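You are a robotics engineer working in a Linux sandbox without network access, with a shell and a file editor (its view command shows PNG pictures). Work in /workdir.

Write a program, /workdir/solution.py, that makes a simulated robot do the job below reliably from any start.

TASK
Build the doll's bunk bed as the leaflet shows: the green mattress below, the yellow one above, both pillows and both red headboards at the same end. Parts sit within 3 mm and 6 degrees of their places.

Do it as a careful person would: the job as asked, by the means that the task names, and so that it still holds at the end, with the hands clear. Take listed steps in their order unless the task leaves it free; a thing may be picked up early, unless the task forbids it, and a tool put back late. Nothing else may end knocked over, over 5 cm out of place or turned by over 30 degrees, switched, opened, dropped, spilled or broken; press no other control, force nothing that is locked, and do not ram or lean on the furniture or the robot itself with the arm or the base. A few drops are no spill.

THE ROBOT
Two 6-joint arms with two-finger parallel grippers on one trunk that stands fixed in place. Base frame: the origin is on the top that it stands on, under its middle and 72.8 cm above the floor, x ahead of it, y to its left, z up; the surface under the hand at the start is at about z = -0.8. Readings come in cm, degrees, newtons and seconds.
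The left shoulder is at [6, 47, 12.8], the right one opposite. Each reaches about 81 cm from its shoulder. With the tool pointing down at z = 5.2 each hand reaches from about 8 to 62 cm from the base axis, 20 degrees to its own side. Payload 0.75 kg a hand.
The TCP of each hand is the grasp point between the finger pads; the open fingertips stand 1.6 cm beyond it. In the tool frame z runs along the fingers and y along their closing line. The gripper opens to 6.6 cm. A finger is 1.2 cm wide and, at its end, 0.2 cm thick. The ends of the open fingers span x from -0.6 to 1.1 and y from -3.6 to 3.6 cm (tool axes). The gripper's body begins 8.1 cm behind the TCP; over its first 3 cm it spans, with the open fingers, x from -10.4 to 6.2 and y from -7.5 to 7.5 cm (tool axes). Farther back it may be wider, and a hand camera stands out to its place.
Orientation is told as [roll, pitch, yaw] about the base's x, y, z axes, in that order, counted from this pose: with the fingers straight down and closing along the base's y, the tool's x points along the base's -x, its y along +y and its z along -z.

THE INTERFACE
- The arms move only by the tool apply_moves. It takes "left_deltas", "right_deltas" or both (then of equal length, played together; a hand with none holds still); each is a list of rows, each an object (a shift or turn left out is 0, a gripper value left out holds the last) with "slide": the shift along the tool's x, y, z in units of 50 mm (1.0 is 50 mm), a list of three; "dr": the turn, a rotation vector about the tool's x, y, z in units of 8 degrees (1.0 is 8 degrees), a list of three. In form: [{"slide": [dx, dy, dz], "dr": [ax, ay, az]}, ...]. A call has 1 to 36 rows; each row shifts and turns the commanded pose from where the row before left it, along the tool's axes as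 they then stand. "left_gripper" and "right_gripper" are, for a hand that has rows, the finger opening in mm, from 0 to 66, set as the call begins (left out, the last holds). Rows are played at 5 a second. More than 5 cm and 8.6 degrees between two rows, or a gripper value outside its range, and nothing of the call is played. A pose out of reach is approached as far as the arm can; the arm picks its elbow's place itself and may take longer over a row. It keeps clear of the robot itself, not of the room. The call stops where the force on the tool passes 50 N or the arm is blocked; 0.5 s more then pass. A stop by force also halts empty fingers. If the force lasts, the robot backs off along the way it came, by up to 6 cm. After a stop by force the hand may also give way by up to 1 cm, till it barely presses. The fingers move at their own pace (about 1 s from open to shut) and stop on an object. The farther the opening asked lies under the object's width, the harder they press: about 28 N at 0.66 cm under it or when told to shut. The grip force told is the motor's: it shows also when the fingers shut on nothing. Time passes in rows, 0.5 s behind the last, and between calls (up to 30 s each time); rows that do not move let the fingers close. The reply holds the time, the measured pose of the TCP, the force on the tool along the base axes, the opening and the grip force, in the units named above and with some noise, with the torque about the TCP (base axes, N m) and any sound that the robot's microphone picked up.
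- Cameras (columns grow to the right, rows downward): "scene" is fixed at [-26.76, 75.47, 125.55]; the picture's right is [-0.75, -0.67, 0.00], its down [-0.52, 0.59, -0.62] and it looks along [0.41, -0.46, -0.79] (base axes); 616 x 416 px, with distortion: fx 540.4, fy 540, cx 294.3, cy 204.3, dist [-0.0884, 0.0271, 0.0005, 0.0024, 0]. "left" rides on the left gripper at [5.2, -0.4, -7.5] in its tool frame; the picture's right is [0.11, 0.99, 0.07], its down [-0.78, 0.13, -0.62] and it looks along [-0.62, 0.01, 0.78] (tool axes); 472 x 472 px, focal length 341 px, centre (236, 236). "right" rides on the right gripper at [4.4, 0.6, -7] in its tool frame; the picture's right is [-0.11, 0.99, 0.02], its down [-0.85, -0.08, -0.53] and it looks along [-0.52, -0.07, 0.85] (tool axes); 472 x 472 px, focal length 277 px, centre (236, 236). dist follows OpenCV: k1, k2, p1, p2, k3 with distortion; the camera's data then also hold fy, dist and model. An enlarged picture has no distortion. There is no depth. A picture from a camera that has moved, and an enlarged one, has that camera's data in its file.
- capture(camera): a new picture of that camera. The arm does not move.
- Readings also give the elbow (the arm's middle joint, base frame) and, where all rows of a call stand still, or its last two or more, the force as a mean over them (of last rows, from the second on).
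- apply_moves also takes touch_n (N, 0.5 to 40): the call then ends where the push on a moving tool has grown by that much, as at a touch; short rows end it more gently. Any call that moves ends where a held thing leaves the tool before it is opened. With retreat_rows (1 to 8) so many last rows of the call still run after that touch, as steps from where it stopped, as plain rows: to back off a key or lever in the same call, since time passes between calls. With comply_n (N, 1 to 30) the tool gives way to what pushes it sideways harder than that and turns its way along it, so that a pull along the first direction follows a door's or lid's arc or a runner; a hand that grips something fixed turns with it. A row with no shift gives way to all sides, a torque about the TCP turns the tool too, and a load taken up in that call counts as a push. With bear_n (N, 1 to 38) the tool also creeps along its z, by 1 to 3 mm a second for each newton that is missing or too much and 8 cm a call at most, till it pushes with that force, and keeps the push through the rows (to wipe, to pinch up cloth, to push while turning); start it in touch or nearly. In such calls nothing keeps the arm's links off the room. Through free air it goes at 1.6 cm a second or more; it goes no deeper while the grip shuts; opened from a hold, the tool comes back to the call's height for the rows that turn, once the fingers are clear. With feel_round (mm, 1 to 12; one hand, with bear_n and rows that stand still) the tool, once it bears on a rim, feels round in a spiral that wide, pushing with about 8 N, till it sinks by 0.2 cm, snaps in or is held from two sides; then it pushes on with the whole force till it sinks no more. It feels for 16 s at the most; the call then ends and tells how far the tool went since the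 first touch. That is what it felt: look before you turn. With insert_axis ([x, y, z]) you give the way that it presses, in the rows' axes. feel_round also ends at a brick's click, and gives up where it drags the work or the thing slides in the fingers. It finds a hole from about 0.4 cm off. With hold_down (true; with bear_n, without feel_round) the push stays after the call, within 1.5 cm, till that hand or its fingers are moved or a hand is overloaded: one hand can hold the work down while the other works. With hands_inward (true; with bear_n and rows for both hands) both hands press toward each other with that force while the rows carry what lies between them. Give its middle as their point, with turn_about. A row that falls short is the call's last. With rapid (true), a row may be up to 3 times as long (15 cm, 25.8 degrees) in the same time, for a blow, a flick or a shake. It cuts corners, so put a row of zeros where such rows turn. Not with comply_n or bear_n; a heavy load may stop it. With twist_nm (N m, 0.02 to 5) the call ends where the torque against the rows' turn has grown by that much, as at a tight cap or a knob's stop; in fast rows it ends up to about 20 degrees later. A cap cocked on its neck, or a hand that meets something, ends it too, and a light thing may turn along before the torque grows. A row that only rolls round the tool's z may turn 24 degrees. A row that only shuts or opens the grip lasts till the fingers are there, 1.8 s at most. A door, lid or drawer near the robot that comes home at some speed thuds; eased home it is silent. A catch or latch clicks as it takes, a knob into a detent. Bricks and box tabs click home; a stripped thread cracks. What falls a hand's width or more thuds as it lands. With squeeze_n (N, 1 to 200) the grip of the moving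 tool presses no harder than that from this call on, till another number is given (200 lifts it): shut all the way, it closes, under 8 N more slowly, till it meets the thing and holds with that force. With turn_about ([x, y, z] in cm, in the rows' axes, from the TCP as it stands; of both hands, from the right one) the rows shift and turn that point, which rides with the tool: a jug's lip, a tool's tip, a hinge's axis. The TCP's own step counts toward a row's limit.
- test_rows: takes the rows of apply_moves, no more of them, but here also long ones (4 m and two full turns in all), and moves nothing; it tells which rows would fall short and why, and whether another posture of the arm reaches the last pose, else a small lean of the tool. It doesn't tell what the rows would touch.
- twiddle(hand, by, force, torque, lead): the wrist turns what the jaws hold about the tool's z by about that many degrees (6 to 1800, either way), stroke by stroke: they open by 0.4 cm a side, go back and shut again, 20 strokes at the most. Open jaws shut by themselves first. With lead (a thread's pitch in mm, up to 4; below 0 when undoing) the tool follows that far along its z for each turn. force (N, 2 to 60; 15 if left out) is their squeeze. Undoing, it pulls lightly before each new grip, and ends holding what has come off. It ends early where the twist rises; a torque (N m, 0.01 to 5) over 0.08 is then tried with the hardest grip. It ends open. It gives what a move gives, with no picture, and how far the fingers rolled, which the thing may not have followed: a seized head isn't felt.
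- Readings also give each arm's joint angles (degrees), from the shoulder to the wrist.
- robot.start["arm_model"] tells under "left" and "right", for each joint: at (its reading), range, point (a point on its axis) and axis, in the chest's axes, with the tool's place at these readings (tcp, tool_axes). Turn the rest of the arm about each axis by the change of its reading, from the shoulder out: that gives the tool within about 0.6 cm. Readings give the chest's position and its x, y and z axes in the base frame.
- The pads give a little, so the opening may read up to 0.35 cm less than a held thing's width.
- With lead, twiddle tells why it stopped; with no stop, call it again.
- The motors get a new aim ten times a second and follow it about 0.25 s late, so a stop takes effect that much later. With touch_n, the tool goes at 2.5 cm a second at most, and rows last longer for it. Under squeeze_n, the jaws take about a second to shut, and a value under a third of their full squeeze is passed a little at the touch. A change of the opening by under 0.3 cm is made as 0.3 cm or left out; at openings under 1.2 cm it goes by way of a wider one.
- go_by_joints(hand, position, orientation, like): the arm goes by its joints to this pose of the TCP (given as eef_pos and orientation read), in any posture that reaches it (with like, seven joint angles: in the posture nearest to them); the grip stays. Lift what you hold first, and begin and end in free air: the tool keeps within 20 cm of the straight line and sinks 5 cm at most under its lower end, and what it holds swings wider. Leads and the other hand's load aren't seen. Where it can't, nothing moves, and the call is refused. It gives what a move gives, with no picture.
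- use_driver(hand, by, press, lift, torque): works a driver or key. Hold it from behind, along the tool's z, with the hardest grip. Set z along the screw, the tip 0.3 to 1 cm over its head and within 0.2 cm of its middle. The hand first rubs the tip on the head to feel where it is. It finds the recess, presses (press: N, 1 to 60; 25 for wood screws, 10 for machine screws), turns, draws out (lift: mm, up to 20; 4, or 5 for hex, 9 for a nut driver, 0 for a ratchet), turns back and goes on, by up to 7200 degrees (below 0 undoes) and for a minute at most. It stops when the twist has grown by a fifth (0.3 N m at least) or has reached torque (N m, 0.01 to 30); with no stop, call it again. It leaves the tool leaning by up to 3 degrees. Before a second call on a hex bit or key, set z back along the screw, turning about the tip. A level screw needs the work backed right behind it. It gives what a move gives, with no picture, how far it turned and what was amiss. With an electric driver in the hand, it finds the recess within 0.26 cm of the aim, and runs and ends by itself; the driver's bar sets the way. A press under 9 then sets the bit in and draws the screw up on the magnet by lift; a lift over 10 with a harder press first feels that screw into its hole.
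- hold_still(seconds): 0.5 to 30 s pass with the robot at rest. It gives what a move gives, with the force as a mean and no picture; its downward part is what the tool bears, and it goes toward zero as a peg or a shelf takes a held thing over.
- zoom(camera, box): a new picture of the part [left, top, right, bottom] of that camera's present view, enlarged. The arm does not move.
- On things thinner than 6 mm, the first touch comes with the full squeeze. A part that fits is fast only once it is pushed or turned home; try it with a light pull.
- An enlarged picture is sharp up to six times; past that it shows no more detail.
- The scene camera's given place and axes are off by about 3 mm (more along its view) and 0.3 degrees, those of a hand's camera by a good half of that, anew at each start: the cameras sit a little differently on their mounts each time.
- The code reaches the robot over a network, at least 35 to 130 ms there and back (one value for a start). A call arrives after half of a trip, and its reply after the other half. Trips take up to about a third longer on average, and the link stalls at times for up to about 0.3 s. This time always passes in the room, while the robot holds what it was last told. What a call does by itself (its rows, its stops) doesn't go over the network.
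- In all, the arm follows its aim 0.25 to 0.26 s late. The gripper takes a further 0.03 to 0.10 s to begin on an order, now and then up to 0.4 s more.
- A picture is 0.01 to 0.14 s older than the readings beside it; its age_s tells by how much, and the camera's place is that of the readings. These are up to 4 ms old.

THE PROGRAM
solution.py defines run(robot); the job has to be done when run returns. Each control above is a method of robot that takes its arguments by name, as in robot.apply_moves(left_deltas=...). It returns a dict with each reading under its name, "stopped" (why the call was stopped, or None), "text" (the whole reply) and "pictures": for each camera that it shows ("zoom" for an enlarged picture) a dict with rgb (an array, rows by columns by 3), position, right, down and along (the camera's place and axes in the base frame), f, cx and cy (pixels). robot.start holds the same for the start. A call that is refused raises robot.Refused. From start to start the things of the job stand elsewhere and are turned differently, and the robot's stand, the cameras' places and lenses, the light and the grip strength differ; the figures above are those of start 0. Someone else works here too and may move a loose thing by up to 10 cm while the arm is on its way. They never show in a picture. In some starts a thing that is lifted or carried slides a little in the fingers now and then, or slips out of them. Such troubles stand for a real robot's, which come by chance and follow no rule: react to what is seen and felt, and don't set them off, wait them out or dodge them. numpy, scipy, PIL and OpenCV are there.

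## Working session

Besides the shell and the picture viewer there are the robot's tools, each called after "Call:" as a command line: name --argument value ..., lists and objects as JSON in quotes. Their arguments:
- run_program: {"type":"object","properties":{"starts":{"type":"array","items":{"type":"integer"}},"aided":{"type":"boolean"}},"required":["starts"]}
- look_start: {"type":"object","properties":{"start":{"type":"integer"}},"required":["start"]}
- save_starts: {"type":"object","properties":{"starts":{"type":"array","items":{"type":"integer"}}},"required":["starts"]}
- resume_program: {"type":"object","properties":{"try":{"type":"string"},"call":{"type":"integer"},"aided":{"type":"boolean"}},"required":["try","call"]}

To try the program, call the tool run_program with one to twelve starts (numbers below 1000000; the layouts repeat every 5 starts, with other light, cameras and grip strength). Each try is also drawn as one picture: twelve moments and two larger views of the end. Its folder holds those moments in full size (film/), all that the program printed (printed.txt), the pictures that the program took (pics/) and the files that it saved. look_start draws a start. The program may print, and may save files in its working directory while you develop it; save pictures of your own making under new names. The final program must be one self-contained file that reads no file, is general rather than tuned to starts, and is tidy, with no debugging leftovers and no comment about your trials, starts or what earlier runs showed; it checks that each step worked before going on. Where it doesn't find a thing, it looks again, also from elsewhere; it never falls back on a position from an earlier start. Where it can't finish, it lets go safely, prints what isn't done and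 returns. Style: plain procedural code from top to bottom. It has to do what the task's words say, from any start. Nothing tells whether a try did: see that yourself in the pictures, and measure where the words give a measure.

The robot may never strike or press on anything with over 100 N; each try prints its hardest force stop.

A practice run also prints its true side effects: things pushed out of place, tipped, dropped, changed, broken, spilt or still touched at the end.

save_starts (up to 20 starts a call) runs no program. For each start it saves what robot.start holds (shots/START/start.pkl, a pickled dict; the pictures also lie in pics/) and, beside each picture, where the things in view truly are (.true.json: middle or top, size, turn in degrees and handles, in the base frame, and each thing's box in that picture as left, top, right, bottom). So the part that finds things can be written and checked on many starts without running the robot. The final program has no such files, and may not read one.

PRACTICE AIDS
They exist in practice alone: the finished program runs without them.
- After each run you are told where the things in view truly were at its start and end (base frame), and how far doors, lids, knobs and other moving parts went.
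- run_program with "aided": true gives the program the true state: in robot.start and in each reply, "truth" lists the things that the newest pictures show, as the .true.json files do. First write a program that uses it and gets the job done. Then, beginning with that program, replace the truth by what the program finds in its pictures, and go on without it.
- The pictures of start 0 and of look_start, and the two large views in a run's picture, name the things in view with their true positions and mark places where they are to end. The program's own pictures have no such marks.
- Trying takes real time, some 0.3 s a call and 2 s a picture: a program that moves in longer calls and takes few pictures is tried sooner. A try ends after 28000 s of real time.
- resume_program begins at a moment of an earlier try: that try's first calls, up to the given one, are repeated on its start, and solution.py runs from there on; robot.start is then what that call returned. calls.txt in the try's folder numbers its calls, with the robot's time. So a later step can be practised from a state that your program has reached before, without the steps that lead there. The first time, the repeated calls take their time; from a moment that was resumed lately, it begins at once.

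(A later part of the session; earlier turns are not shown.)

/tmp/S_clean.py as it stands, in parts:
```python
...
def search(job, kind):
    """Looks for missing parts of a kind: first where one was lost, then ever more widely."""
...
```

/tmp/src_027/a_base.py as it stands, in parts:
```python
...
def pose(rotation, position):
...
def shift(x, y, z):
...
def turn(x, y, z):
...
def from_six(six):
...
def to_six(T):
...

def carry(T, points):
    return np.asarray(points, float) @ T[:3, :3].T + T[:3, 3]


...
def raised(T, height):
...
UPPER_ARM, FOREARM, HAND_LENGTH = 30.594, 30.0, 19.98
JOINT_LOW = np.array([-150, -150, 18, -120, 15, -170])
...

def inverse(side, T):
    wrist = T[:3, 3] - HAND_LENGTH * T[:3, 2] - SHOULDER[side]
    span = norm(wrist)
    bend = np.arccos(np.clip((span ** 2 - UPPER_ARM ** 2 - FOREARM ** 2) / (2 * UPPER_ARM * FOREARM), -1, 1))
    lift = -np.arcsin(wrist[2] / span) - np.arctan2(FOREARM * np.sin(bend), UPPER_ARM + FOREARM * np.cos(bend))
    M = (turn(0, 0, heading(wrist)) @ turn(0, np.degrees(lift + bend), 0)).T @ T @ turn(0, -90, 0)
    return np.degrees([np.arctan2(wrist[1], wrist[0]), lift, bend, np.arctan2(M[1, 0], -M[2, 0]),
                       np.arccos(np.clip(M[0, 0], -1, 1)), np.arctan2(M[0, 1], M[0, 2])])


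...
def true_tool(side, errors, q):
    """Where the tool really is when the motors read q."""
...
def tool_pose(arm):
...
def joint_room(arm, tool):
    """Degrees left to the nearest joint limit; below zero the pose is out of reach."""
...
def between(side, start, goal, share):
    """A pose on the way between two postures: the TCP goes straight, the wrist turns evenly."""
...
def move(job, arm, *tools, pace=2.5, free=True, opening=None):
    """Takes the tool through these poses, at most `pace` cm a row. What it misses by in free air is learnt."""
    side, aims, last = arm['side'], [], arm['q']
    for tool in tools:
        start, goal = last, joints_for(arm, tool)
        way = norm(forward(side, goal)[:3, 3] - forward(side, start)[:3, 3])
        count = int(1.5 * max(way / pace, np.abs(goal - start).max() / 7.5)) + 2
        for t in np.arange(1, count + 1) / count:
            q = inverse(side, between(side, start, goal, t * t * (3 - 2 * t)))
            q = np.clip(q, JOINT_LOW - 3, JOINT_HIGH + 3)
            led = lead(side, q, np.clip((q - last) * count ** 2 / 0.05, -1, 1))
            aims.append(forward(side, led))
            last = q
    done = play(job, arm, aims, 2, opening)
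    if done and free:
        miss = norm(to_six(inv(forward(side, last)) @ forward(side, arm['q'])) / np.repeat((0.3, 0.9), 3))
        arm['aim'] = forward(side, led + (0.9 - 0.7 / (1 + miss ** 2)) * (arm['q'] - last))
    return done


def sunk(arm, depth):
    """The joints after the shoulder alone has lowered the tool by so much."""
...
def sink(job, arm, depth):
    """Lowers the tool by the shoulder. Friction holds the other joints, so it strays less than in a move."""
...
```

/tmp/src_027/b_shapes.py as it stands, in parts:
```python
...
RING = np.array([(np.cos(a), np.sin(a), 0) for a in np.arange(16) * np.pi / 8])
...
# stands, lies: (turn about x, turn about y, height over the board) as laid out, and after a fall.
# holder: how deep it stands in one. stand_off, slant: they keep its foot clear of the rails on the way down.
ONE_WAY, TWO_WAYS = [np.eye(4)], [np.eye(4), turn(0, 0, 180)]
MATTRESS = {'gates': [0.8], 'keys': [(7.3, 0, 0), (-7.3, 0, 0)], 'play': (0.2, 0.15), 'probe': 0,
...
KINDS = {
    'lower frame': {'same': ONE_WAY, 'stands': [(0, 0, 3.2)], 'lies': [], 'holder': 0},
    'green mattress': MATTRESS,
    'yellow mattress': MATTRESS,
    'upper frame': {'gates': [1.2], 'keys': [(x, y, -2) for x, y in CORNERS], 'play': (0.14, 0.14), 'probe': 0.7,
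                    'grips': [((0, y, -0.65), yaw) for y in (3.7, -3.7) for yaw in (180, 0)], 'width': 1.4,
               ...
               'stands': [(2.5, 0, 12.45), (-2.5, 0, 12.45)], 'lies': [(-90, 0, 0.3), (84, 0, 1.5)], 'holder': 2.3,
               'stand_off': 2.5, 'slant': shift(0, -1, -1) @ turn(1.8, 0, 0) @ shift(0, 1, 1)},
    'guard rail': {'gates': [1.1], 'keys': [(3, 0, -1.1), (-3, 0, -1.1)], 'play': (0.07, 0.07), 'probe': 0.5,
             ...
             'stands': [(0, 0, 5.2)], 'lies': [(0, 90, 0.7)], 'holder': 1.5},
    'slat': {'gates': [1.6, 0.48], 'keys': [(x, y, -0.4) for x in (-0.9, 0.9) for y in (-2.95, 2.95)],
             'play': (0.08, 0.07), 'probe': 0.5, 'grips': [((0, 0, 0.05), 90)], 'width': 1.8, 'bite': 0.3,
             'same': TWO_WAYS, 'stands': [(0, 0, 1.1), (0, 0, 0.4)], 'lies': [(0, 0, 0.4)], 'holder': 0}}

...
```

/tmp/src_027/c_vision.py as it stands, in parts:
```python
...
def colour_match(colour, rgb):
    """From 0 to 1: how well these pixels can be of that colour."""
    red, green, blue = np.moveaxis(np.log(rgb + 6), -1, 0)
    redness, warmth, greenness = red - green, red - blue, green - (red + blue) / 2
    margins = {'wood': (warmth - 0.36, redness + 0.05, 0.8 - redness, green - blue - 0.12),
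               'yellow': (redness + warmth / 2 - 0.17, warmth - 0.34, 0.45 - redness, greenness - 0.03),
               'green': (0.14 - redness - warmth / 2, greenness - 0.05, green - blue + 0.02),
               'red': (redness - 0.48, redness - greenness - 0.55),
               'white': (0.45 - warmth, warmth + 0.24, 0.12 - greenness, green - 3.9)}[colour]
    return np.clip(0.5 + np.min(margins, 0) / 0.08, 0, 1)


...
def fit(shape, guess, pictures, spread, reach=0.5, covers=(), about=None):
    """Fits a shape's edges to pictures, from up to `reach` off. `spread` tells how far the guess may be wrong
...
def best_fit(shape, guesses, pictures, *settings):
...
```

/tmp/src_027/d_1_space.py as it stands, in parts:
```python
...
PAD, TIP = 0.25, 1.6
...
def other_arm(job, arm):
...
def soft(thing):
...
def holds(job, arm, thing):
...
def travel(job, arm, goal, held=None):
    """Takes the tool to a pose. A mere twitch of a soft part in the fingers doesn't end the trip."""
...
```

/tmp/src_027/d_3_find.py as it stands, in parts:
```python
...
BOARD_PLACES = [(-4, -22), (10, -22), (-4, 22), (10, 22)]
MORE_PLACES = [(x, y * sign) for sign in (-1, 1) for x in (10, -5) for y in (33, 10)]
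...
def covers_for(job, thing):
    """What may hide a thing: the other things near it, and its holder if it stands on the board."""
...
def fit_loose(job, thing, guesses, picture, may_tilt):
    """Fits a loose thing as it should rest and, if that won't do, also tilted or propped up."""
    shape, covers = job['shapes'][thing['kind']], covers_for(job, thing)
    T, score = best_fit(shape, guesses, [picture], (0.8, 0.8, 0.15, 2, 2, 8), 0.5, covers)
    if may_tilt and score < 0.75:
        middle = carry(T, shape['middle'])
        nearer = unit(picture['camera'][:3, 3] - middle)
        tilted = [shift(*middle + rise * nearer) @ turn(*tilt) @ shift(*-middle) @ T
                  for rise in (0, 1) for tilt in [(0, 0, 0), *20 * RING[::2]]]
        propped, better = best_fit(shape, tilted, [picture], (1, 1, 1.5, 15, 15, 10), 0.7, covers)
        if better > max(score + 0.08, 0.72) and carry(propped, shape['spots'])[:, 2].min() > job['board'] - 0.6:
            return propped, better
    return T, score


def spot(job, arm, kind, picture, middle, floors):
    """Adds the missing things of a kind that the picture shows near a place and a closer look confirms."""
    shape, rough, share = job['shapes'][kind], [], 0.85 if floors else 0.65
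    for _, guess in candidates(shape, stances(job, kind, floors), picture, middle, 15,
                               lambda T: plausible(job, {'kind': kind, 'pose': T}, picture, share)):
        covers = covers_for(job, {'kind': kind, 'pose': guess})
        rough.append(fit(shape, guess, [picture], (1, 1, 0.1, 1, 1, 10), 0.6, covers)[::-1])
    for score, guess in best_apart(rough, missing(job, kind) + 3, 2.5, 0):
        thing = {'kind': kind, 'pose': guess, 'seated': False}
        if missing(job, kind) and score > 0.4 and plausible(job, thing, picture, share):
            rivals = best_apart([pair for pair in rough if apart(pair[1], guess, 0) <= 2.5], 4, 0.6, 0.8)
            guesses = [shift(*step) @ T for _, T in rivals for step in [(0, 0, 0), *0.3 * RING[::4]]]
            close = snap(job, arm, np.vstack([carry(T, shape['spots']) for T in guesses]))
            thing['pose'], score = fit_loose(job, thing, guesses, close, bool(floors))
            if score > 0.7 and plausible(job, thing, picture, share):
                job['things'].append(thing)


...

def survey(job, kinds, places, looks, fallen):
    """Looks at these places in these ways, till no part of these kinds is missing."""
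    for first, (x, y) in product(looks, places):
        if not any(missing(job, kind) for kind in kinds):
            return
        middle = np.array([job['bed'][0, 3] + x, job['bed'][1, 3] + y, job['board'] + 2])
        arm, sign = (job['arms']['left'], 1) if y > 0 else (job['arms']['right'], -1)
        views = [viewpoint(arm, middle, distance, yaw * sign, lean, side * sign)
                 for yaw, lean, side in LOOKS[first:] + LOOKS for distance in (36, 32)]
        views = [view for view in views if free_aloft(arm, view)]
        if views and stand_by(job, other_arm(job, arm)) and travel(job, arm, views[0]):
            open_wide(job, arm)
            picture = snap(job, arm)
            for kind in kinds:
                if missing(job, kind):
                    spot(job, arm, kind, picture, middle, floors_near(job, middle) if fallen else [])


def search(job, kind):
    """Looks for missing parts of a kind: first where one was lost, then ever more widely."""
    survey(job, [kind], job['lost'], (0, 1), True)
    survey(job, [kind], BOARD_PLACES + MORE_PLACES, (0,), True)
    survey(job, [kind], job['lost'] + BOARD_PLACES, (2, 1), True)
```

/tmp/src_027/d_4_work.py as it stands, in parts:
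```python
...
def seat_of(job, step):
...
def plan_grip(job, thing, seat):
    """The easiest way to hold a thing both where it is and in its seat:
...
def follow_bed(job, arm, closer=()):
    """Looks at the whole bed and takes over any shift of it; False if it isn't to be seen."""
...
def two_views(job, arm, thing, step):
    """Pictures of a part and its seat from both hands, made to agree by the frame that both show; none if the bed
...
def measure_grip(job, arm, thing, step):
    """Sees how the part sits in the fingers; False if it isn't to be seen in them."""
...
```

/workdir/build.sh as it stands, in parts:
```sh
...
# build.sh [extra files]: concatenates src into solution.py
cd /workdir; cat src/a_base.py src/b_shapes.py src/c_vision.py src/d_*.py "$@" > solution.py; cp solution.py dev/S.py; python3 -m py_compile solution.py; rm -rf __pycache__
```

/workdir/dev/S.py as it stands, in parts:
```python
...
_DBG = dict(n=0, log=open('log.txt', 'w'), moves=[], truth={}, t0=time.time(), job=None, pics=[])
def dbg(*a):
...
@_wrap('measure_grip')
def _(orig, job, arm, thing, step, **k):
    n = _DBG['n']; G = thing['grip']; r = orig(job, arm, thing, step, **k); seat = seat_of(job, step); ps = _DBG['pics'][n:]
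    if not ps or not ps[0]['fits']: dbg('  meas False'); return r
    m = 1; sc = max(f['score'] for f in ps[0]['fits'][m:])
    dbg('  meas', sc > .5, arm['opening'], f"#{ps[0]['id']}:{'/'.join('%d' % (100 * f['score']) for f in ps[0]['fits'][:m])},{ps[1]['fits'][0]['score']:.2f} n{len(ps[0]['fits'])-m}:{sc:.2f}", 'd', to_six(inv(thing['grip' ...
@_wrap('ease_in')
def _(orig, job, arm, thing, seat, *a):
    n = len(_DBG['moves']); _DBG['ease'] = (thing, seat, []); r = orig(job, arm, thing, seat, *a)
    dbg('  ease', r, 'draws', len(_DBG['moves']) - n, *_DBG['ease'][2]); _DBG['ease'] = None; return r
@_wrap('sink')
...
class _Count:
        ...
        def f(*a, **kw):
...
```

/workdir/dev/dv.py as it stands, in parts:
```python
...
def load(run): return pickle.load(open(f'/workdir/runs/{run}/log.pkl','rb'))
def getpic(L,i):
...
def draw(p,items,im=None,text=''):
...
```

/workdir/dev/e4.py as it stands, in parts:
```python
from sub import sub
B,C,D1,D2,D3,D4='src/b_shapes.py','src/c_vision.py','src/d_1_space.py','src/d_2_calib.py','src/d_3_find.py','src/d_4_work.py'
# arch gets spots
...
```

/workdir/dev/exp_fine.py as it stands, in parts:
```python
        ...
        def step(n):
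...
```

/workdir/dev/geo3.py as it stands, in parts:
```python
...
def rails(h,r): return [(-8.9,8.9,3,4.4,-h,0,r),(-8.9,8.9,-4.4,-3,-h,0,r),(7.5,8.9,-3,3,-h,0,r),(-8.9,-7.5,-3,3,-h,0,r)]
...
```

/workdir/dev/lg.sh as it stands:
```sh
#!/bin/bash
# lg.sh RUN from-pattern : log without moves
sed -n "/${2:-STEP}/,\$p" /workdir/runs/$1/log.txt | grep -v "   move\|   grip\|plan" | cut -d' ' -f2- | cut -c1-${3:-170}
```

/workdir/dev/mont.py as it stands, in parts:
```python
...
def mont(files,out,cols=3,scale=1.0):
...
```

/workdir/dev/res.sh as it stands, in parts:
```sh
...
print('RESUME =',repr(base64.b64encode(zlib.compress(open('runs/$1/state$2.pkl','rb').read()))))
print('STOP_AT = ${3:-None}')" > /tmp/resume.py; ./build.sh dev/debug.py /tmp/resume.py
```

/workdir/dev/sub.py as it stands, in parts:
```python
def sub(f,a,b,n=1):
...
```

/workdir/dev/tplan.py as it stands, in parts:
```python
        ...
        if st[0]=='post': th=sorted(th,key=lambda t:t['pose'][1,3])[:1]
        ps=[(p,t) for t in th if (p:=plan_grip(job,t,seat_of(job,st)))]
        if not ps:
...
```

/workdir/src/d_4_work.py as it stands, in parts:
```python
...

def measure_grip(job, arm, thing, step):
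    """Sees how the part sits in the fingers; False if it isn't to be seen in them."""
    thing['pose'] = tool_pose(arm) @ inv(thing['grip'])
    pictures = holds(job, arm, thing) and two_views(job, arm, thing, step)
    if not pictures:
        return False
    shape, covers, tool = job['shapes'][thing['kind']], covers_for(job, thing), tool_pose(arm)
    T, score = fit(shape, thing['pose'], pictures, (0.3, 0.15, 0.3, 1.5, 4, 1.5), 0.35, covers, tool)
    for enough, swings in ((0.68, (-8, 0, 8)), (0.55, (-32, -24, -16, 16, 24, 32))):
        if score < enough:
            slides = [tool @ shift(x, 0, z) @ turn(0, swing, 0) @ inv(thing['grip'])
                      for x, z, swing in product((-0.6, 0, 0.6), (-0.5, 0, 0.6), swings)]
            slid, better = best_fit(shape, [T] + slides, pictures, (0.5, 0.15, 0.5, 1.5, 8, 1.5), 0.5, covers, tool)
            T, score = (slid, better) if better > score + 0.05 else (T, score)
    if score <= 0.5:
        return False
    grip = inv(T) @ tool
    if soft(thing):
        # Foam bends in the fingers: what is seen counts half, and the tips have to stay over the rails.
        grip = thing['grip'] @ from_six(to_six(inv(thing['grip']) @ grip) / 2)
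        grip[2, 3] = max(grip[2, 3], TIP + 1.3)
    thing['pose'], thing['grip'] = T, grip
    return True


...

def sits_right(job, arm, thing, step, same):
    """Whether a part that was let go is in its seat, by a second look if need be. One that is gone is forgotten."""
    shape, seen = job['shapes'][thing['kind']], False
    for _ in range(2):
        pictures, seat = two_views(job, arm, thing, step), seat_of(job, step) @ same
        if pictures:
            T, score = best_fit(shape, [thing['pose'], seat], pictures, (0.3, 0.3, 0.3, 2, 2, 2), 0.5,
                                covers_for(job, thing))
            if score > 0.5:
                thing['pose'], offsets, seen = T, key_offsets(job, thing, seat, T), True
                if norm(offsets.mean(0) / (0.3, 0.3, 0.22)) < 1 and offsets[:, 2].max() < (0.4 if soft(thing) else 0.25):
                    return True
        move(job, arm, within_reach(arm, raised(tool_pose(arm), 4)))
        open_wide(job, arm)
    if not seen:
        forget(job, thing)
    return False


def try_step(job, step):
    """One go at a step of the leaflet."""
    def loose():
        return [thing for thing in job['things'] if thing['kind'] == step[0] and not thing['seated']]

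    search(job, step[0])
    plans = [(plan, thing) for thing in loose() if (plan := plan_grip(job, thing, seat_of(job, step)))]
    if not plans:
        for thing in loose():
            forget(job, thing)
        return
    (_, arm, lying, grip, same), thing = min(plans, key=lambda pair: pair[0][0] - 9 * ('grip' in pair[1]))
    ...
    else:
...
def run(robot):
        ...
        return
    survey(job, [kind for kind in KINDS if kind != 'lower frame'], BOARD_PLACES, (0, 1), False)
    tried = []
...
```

```bash
cd /workdir/dev && cat > a.py <<'E'
from dv import *
import re,glob
S={};V={};G={}
for d in sorted(glob.glob('/workdir/runs/02[57]_*')):
  run=d.split('/')[-1];L=load(run);after=False
  for l in open(d+'/log.txt'):
    if 'STEP' in l: kind=l.split("'")[1]
    if ' ease ' in l:
        after='True' in l
        if kind=='slat': h=float(l.split()[-1][:-1]);G.setdefault('gate1' if h>1.2 else 'gate2' if not after else 'ok',[]).append(1)
    m=re.search(r'meas \w+ [\d.]+ #(\d+):([\d/]+),',l)
    if m and after:
        after=False;f=L['pics'][int(m[1])-1]['fits'][len(m[2].split('/'))];V.setdefault(kind,[]).append(int(100*f['score']))
    if 'SEAT' in l: after=False
    m=re.search(r'spot ([a-z ]+) (#.*) -> \[',l)
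    if m and 'call' not in open(d+'/log.txt').read().split(l)[0]:
        for i in re.findall(r'#(\d+)',m[2]): S.setdefault(m[1],[]).append(int(100*max(f['score'] for f in L['pics'][int(i)-1]['fits'])))
for k in V: print('seated n1',k,sorted(V[k])[:14])
for k in S: print('spot',k,sorted(S[k]))
print({k:len(v) for k,v in G.items()})
E
python3 a.py
```

```text
seated n1 post [77, 79, 80, 80, 81, 81, 82, 82, 84, 84, 85, 85, 85, 85]
seated n1 upper frame [72, 75, 78, 80, 81, 82, 83, 83, 84, 85, 89]
seated n1 slat [52, 56, 60, 60, 63, 64, 66, 66, 67, 67, 67, 73, 73, 74]
seated n1 guard rail [63, 65, 68, 72, 74, 75, 77, 78, 78]
seated n1 ladder [77, 80, 82, 83, 84, 85, 85, 85]
spot yellow mattress [82, 84, 87, 91, 93, 94, 95, 96, 96, 96]
spot slat [46, 47, 51, 51, 52, 53, 57, 59, 78, 82, 84, 85, 89, 90, 90, 90, 90, 91, 91, 91, 92, 92, 92, 92, 92, 93, 93, 93, 93, 94, 94, 94, 94, 94, 94, 94, 94, 95]
spot ladder [52, 74, 77, 83, 85, 86, 86, 88, 89, 92]
spot guard rail [83, 87, 89, 89, 90, 91, 92, 92, 93]
spot green mattress [91, 94, 95, 95, 95, 95, 96, 96, 96, 96]
spot upper frame [75, 78, 84, 84, 88, 89, 89, 90, 94, 94]
spot post [38, 40, 40, 41, 73, 76, 76, 78, 79, 80, 80, 80, 81, 81, 82, 82, 82, 83, 83, 83, 84, 84, 85, 86, 86, 86, 86, 87, 87, 87, 88, 88, 88, 88, 88, 89, 89, 89, 90, 91, 91, 91, 92, 93]
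{'gate2': 35, 'ok': 36, 'gate1': 15}
```

```bash
cd /workdir/dev && cat > e5.py <<'E'
from sub import sub
A,B,C,D1,D2,D3,D4='src/a_base.py','src/b_shapes.py','src/c_vision.py','src/d_1_space.py','src/d_2_calib.py','src/d_3_find.py','src/d_4_work.py'
sub(A,"""def inverse(side, T):
""","""def inverse(side, T, least_bend=0):
    \"\"\"The joints for a tool pose. Out of reach, the arm points at it with its elbow at `least_bend`.\"\"\"
""")
sub(A,"""    bend = np.arccos(np.clip((span ** 2 - UPPER_ARM ** 2 - FOREARM ** 2) / (2 * UPPER_ARM * FOREARM), -1, 1))
""","""    bend = np.arccos(np.clip((span ** 2 - UPPER_ARM ** 2 - FOREARM ** 2) / (2 * UPPER_ARM * FOREARM),
                             -1, np.cos(np.radians(least_bend))))
""")
sub(A,"q = inverse(side, between(side, start, goal, t * t * (3 - 2 * t)))","q = inverse(side, between(side, start, goal, t * t * (3 - 2 * t)), JOINT_LOW[2] - 3)")
sub(A,"""def carry(T, points):""","""def tipped(pivot, x, y):
    return shift(*pivot) @ turn(x, y, 0) @ shift(*np.negative(pivot))


def carry(T, points):""")
sub(B,"""# holder: how deep it stands in one. stand_off, slant: they keep its foot clear of the rails on the way down.
""","""# holder: how deep it stands in one. stand_off: it comes down this far in front of the bed.
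# way: its poses from its seat as it goes in. The ladder's foot is held off the rails;
# a slat goes in edge first and slides up to the side of its pocket.
""")
sub(B,"'slant': shift(0, -1, -1) @ turn(1.8, 0, 0) @ shift(0, 1, 1)}","'way': [tipped((0, -1, -1), 1.8, 0)]}")
sub(B,"'gates': [1.6, 0.48]","'gates': [1.6, 0.65]")
sub(B,"'play': (0.08, 0.07)","'play': (0.2, 0.07)")
sub(B,"""'lies': [(0, 0, 0.4)], 'holder': 0}}""","""'lies': [(0, 0, 0.4)], 'holder': 0,
             'way': [shift(x, 0, 0) @ tipped((-0.87, 0, -0.38), 0, -roll) for x, roll in ((0.25, 12), (-0.2, 12), (-0.12, 5))]}}""")
sub(C,"0.45 - redness, greenness - 0.03)","0.45 - redness, greenness + 0.02)")
sub(C,"greenness - 0.05, green - blue + 0.02)","greenness - 0.03, green - blue + 0.02)")
sub(C,"(0.45 - warmth, warmth + 0.24, 0.12 - greenness, green - 3.9)","(0.5 - warmth, warmth + 0.27, 0.22 - greenness, green - 3.9)")
sub(D3,"""    T, score = best_fit(shape, guesses, [picture], (0.8, 0.8, 0.15, 2, 2, 8), 0.5, covers)
""","""    T, _ = best_fit(shape, guesses, [picture], (0.8, 0.8, 0.15, 2, 2, 8), 0.5, covers)
    T, score = best_fit(shape, [T] + [T @ turn(0, 0, 180)] * (KINDS[thing['kind']]['same'] is ONE_WAY), [picture],
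                        (0.8, 0.8, 0.05, 2, 2, 8), 0.5, covers)
""")
sub(D3,"""[shift(*middle + rise * nearer) @ turn(*tilt) @ shift(*-middle) @ T
                  for rise in (0, 1) for tilt in [(0, 0, 0), *20 * RING[::2]]]""","""[shift(*rise * nearer) @ tipped(middle, x, y) @ T
                  for rise in (0, 1) for x, y, _ in [(0, 0, 0), *20 * RING[::2]]]""")
sub(D3,"max(score + 0.08, 0.72)","max(score + 0.08, 0.8)")
sub(D3,"def spot(job, arm, kind, picture, middle, floors):","def spot(job, arm, kind, picture, middle, floors, sure):")
sub(D3,"if score > 0.7 and plausible","if score > sure and plausible")
sub(D3,"def survey(job, kinds, places, looks, fallen):","def survey(job, kinds, places, looks, fallen, sure):")
sub(D3,"if fallen else [])","if fallen else [], sure)")
sub(D3,"""    survey(job, [kind], job['lost'], (0, 1), True)
    survey(job, [kind], BOARD_PLACES + MORE_PLACES, (0,), True)
    survey(job, [kind], job['lost'] + BOARD_PLACES, (2, 1), True)""","""    survey(job, [kind], job['lost'], (0, 1), True, 0.78)
    survey(job, [kind], BOARD_PLACES + MORE_PLACES, (0,), True, 0.78)
    survey(job, [kind], job['lost'] + BOARD_PLACES + MORE_PLACES, (2, 1), True, 0.68)""")
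sub(D4,"BOARD_PLACES, (0, 1), False)","BOARD_PLACES, (0, 1), False, 0.7)")
s=open('/workdir/'+D4).read()
a=s.index('def measure_grip');b=s.index('def sits_right')
s=s[:a]+'''def measure_grip(job, arm, thing, step, in_the_open):
    """Sees how the part sits in the fingers; False if it isn't to be seen in them.
    Only `in_the_open` does enough of it show to tell a large slide."""
    thing['pose'] = tool_pose(arm) @ inv(thing['grip'])
    pictures = holds(job, arm, thing) and two_views(job, arm, thing, step)
    if not pictures:
        return False
    shape, covers, tool = job['shapes'][thing['kind']], covers_for(job, thing), tool_pose(arm)
    T, score = fit(shape, thing['pose'], pictures, (0.3, 0.15, 0.3, 1.5, 4, 1.5), 0.35, covers, tool)
    for enough, swings in ((0.68, (-8, 0, 8)), (0.55, (-32, -24, -16, 16, 24, 32))):
        if in_the_open and score < enough:
            slides = [tool @ shift(x, 0, z) @ turn(0, swing, 0) @ inv(thing['grip'])
                      for x, z, swing in product((-0.6, 0, 0.6), (-0.5, 0, 0.6), swings)]
            slid, better = best_fit(shape, [T] + slides, pictures, (0.5, 0.15, 0.5, 1.5, 8, 1.5), 0.5, covers, tool)
            T, score = (slid, better) if better > score + 0.05 else (T, score)
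    if score < (0.5 if in_the_open else 0.45):
        return False
    grip = inv(T) @ tool
    if soft(thing):
        # Foam bends in the fingers: what is seen counts half, and the tips have to stay over the rails.
        grip = thing['grip'] @ from_six(to_six(inv(thing['grip']) @ grip) / 2)
        grip[2, 3] = max(grip[2, 3], TIP + 1.3)
    thing['pose'], thing['grip'] = T, grip
    return True


def key_offsets(job, thing, seat, T):
    """Where the keys of a part at pose T are from their seated places, along the bed's axes."""
    keys = np.multiply(KINDS[thing['kind']]['keys'], job['size'])
    return (carry(T, keys) - carry(seat, keys)) @ job['bed'][:3, :3]


def way_in(job, step, same=np.eye(4), aside=(0, 0, 0)):
    return [seat_of(job, step) @ shift(*aside) @ T @ same for T in KINDS[step[0]].get('way', ONE_WAY)]


def ease_in(job, arm, thing, way):
    """Lines the held part up just over its seat and feels its way in; False if it got stuck."""
    def offsets(q):
        return key_offsets(job, thing, way[0], true_tool(arm['side'], arm['errors'], q) @ inv(thing['grip']))

    def height():
        return offsets(arm['q'])[:, 2].mean()

    kind = KINDS[thing['kind']]
    gates, tools = np.multiply(kind['gates'], job['size']), [T @ thing['grip'] for T in way]
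    for allowed in np.arange(0.6, 1.7, 0.1):
        move(job, arm, raised(tools[0], gates[0] + 2.2), raised(tools[0], gates[0] + 0.35), pace=1)
        aside = offsets(sunk(arm, height() - gates[0]))[:, :2]
        if not holds(job, arm, thing):
            return False
        if norm(aside / kind['play'], axis=1).max() < allowed:
            break
    else:
        return False
    for gate in gates:
        for _ in range(2):
            sink(job, arm, max(height() - gate, 0) + (kind['probe'] or 0.5))
            if not kind['probe'] or height() < gate - 0.25:
                break
        else:
            return False
    move(job, arm, *tools[1:-1], raised(tools[-1], -0.25), pace=0.35, free=False)
    return True


def seat_part(job, arm, thing, step, same):
    """Carries the held part to its seat and lowers it in. True once it is in, still held."""
    def over_seat(height, ahead=0):
        return way_in(job, step, same, (0, ahead, kind['gates'][0] + height))[0] @ thing['grip']

    def well_held():
        """A part that has swung far in the fingers is better taken anew, if it is easy to put down."""
        return (measure_grip(job, arm, thing, step, True)
                and joint_room(arm, way_in(job, step, same)[-1] @ thing['grip']) > -3
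                and (kind['holder'] or norm(to_six(inv(as_taken) @ thing['grip'])[3:]) < 12))

    def is_in():
        return soft(thing) or (measure_grip(job, arm, thing, step, False) and key_offsets(
            job, thing, seat_of(job, step) @ same, thing['pose'])[:, 2].max() < 0.5 * kind['gates'][-1])

    kind, as_taken = KINDS[thing['kind']], thing['grip']
    if not follow_bed(job, other_arm(job, arm)):
        return False
    for attempt in range(24):
        if attempt % 6 == 0 and not (travel(job, arm, over_seat(2.5, kind.get('stand_off', 0)), thing) and well_held()):
            return False
        move(job, arm, over_seat(2.5), over_seat(0.7), pace=1)
        if not well_held():
            return False
        dither = min(0.02 * attempt, 0.14) * turn(0, 0, 137 * attempt)[:3, 0] * (1, 0.5, 0)
        if ease_in(job, arm, thing, way_in(job, step, same, dither)) and is_in():
            return True
        move(job, arm, raised(tool_pose(arm), 1.5), pace=1, free=False)
    return False


'''+s[b:]
open('/workdir/'+D4,'w').write(s)
sub(D4,"""                if norm(offsets.mean(0) / (0.3, 0.3, 0.22)) < 1 and offsets[:, 2].max() < (0.4 if soft(thing) else 0.25):
""","""                aside, above = (0.3, 0.4) if soft(thing) else (0.45, 0.25)
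                if norm(offsets.mean(0) / (aside, aside, 0.22)) < 1 and offsets[:, 2].max() < above:
""")
sub(D4,"plan_grip(job, thing, seat_of(job, step))","plan_grip(job, thing, way_in(job, step)[-1])")
G='dev/debug.py'
sub(G,"def _(orig, job, arm, thing, step, **k):\n    n = _DBG['n']; G = thing['grip']; r = orig(job, arm, thing, step, **k)","def _(orig, job, arm, thing, step, *k):\n    n = _DBG['n']; G = thing['grip']; r = orig(job, arm, thing, step, *k)")
sub(G,"dbg('  meas', sc > .5,","dbg('  meas', r,")
sub(G,"_DBG['ease'] = (thing, seat, [])","_DBG['ease'] = (thing, seat[0], [])")
sub(G,"*_DBG['ease'][2]);","*_DBG['ease'][2], 'end', key_offsets(job, thing, seat[-1], tool_pose(arm) @ inv(thing['grip'])).mean(0));")
sub('dev/tplan.py',"plan_grip(job,t,seat_of(job,st))","plan_grip(job,t,way_in(job,st)[-1])")
E
python3 e5.py; export OMP_NUM_THREADS=1; (python3 tplan.py 10 11 12 13 14 > /tmp/o1 & python3 tplan.py 25 26 27 28 29 > /tmp/o2; wait); cat /tmp/o1 /tmp/o2; cd ..; dev/res.sh 027_start43 281 9
```

```text
10 0.94 95 gre:0.6l-5 pos:0.2l-5 pos:0.1l-5 pos:0.1l-5 pos:0.0l-5 upp:0.3l-5 sla:1.0r-10 sla:0.3r-5 sla:3.9r-30 yel:1.2r-5 gua:0.3r-5 lad:1.4r-5
11 0.97 85 gre:0.6l-5 pos:0.7l-15 pos:0.3l-10 pos:0.1l-5 pos:0.0l-5 upp:0.8l-5 sla:0.5r-5 sla:0.2r-5 sla:3.0r-30 yel:1.2r-5 gua:0.3r-5 lad:1.3r-5
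12 0.98 90 gre:0.6l-5 pos:0.6l-10 pos:0.1l-5 pos:0.1l-5 pos:0.1l-5 upp:0.8l-5 sla:1.2r-5 sla:0.2r-5 sla:2.8r-25 yel:1.1r-5 gua:0.2r-5 lad:1.3r-5
13 0.94 87 gre:0.6l-5 pos:0.3l-10 pos:0.0l-5 pos:0.1l-5 pos:0.1l-5 upp:0.8l-5 sla:0.6r-5 sla:0.2r-5 sla:3.2r-25 yel:1.2r-5 gua:0.2r-5 lad:1.4r-5
14 0.96 89 gre:0.6l-5 pos:0.1l-5 pos:0.1l-5 pos:0.1l-5 pos:0.1l-5 upp:0.8l-5 sla:1.6r-20 sla:0.2r-5 sla:3.0r-30 yel:1.2r-5 gua:0.5r-10 lad:1.3r-5
25 0.94 95 gre:0.6l-5 pos:0.3l-10 pos:0.1l-5 pos:0.1l-5 pos:0.1l-5 upp:0.2l-5 sla:1.1r-10 sla:0.3r-5 sla:3.9r-30 yel:1.2r-5 gua:0.3r-5 lad:1.4r-5
26 0.97 85 gre:0.6l-5 pos:0.8l-15 pos:0.4l-10 pos:0.1l-5 pos:0.1l-5 upp:0.8l-5 sla:0.6r-5 sla:0.2r-5 sla:3.1r-30 yel:1.2r-5 gua:0.2r-5 lad:1.4r-5
27 0.98 90 gre:0.6l-5 pos:0.4l-10 pos:0.1l-5 pos:0.1l-5 pos:0.1l-5 upp:0.8l-5 sla:1.2r-10 sla:0.1r-5 sla:2.8r-25 yel:1.1r-5 gua:0.2r-5 lad:1.3r-5
28 0.94 87 gre:0.6l-5 pos:0.3l-10 pos:0.0l-5 pos:0.1l-5 pos:0.1l-5 upp:0.8l-5 sla:0.6r-5 sla:0.2r-5 sla:3.1r-25 yel:1.2r-5 gua:0.3r-5 lad:1.4r-5
29 0.96 89 gre:0.6l-5 pos:0.1l-5 pos:0.0l-5 pos:0.1l-5 pos:0.0l-5 upp:0.8l-5 sla:1.8r-15 sla:0.2r-5 sla:3.0r-30 yel:1.2r-5 gua:0.5r-10 lad:1.3r-5
```

Call:
resume_program --try "027_start43" --call 281

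```text
start 43: the program ran to its end; ended at 588 s after 105 calls; force stops 0; side effects: the hand isn't clear of bunk upper; picture: runs/028_start43/film.png
truly, at the start (base frame, cm): bed post middle [40.6, 27.5, 5.7], turned 180.0 degrees; bed post middle [40.3, 23.8, 5.7], turned 103.0 degrees; bed post middle [40.1, 20.0, 5.7], turned -134.0 degrees; bed post middle [39.9, 16.2, 5.7], turned -3.0 degrees; upper bunk frame middle [33.2, 21.2, 3.0], turned 93.0 degrees; bed slat middle [18.7, -14.7, 1.8], turned 87.0 degrees; bed slat middle [18.4, -19.4, 1.8], turned -93.0 degrees; bed slat middle [16.8, -24.5, 1.8], turned -82.0 degrees; green mattress middle [20.4, 23.0, 2.0], turned -93.0 degrees; yellow mattress middle [21.0, -32.3, 2.0], turned -3.0 degrees; guard rail middle [31.7, -18.8, 3.0], turned 87.0 degrees; bunk ladder middle [31.9, -30.6, 7.8], turned -93.0 degrees; lower bunk frame middle [22.9, 0.7, 3.6], turned -93.0 degrees; blue work board middle [30.0, 0.3, 1.4], turned -93.0 degrees; leaflet middle [58.9, 37.1, 13.2], turned -93.0 degrees; toy crane jib middle [72.2, -4.5, 14.4], turned to 0.0 degrees (shut 0.0, open 90.0)
truly, at the end (base frame, cm): bed post middle [20.2, 8.6, 7.2], turned 139.0 degrees; bed post middle [27.1, 8.1, 7.2], turned 60.0 degrees; bed post middle [26.1, -7.3, 7.2], turned -173.0 degrees; bed post middle [19.1, -6.8, 7.2], turned -16.0 degrees; upper bunk frame middle [23.1, 0.6, 12.8], turned -94.0 degrees; bed slat middle [22.8, -4.2, 11.3], turned 86.0 degrees; bed slat middle [23.4, 5.3, 11.3], turned -94.0 degrees; bed slat middle [23.1, 0.6, 11.3], turned -94.0 degrees; green mattress middle [23.1, 0.6, 4.3], turned -95.0 degrees; yellow mattress middle [21.0, -32.3, 2.0], turned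 -3.0 degrees; guard rail middle [31.7, -18.8, 3.0], turned 87.0 degrees; bunk ladder middle [31.9, -30.6, 7.8], turned -93.0 degrees; lower bunk frame middle [23.1, 0.7, 3.6], turned -94.0 degrees; blue work board middle [30.0, 0.3, 1.4], turned -93.0 degrees
truly, parts that move: toy crane jib turns from 0 (shut) to 90 (open) degrees: 0 at the start, 0 to 0 on the way, 0 at the end
```

```bash
cd /workdir; grep -B1 "ease" runs/028_start43/log.txt | grep move | cut -d' ' -f2- ; dev/lg.sh 028_start43 | sed 's/ reg.*//' | grep -v "off \[[^ ]* [^ ]* [24]\."
```

```text
    move r [23 5.2 12.7] [23 5.5 12.3] miss [0 0 0.27] [0.1 -0.2 0.3] F [-3.1, -12.9, -1.8] t 494.7
    move r [22.7 0.5 12.8] [22.7 0.8 12.5] miss [0.04 0.13 0.28] [0.3 0 -0.1] F [-2.2, -9.4, -0.9] t 536.3
    move r [21.9 -4.3 13] [21.9 -3.9 12.7] miss [0.05 0.06 0.26] [0.7 -0.1 0.1] F [-0.2, -6.8, 1.6] t 580.1
STEP ('slat', 'upper frame', (5, 0, -1.2)) call 281
  look True #1:0.94,0.94 [0.13 0.01 0.09 0.78 -3.46 0.01]
PICK slat True 1.58
  ease True draws 2 [0.03 -0.01 1.75] [-0.06 -0.01 1.14] [-0.15 -0.03 0.2] end [0 0 0.02]
  bed True #13:0.75 [-0.08 0.04 0 0 0 0.27]
  meas True 1.58 #11:73,0.75 n1:0.89 d [0.2 0.1 -0.1 0.5 -0.8 -0.8] off [0.01 0.1 0.14 -1.01 -4.56 0.7]
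  bed True #17:0.86 [0.05 -0.05 0 0 0 -0.22]
SEAT slat True #15:0.79,0.90,0.86 [-0.05 0.02 0.01 -0.04 -1.84 0.13]
STEP ('slat', 'upper frame', (0, 0, -1.2)) call 316
  look True #19:0.87,0.86 [0.11 0.05 0.09 0.51 1.64 0.17]
PICK slat True 1.58
  ease True draws 2 [0.02 -0.03 1.81] [0.08 -0.05 1] [0.09 -0.03 0.3] end [0.14 -0.03 0.03]
  meas True 1.58 #29:74,0.87 n1:0.88 d [0.2 0 -0.1 -0.5 -1.6 -0.7] off [0 0.11 0.14 -1.59 -5.65 0.64]
SEAT slat True #33:0.80,0.86,0.81 [-0.05 0.05 0.05 -0.35 -3.98 -0.02]
STEP ('slat', 'upper frame', (-5, 0, -1.2)) call 350
  look True #37:0.91,0.91 [0.31 -0.03 0.23 0.39 0.88 -0.12]
PICK slat True 1.58
  ease True draws 5 [-0.01 0.01 2.04] [-0.01 0.01 1.13] [-0.02 0 0.29] end [0.08 -0.04 0.02]
  meas True 1.58 #47:82,0.84 n1:0.89 d [0.1 0 -0.1 -0.9 -0.8 -0.3] off [-0.02 0.06 0.11 -0.97 -6.27 0.59]
SEAT slat True #51:0.93,0.88,0.79 [-0.05 0.05 0.04 -0.58 -3.26 0.2]
STEP ('yellow mattress', 'upper frame', (0, 0, -0.8)) call 386
```

```bash
cd /workdir/dev; cat > a.py <<'E'
from dv import *
L=load('028_start43');ims=[]
for i in (33,51):
  fs=L['pics'][i-1]['fits'][-2:]
  for f in fs: print(to_six(inv(fs[1]['guess'])@f['T']),f['score'])
  for j in (i,i+1):
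    p=getpic(L,j);p['camera']=L['pics'][j-1]['fits'][-1]['camera'];im=(255*(p['raw']/255)**.7).astype(np.uint8)
    ims.append(draw(p,[(f['shape'],f['T'],f['covers']) for f in fs],im))
mont(ims,'/workdir/pics/m.png',2,1.5)
E
python3 a.py
```

```text
[ 0.05 -0.05  0.05  0.35  3.98 -0.02] 0.8564528639699356
[ 0.07 -0.02  0.    0.42  0.23 -0.05] 0.8113611184487108
[ 0.05 -0.05  0.04  0.58  3.26  0.2 ] 0.8773125293977139
[ 0.06  0.    0.01  0.63 -0.3   0.11] 0.7879688794686269
```

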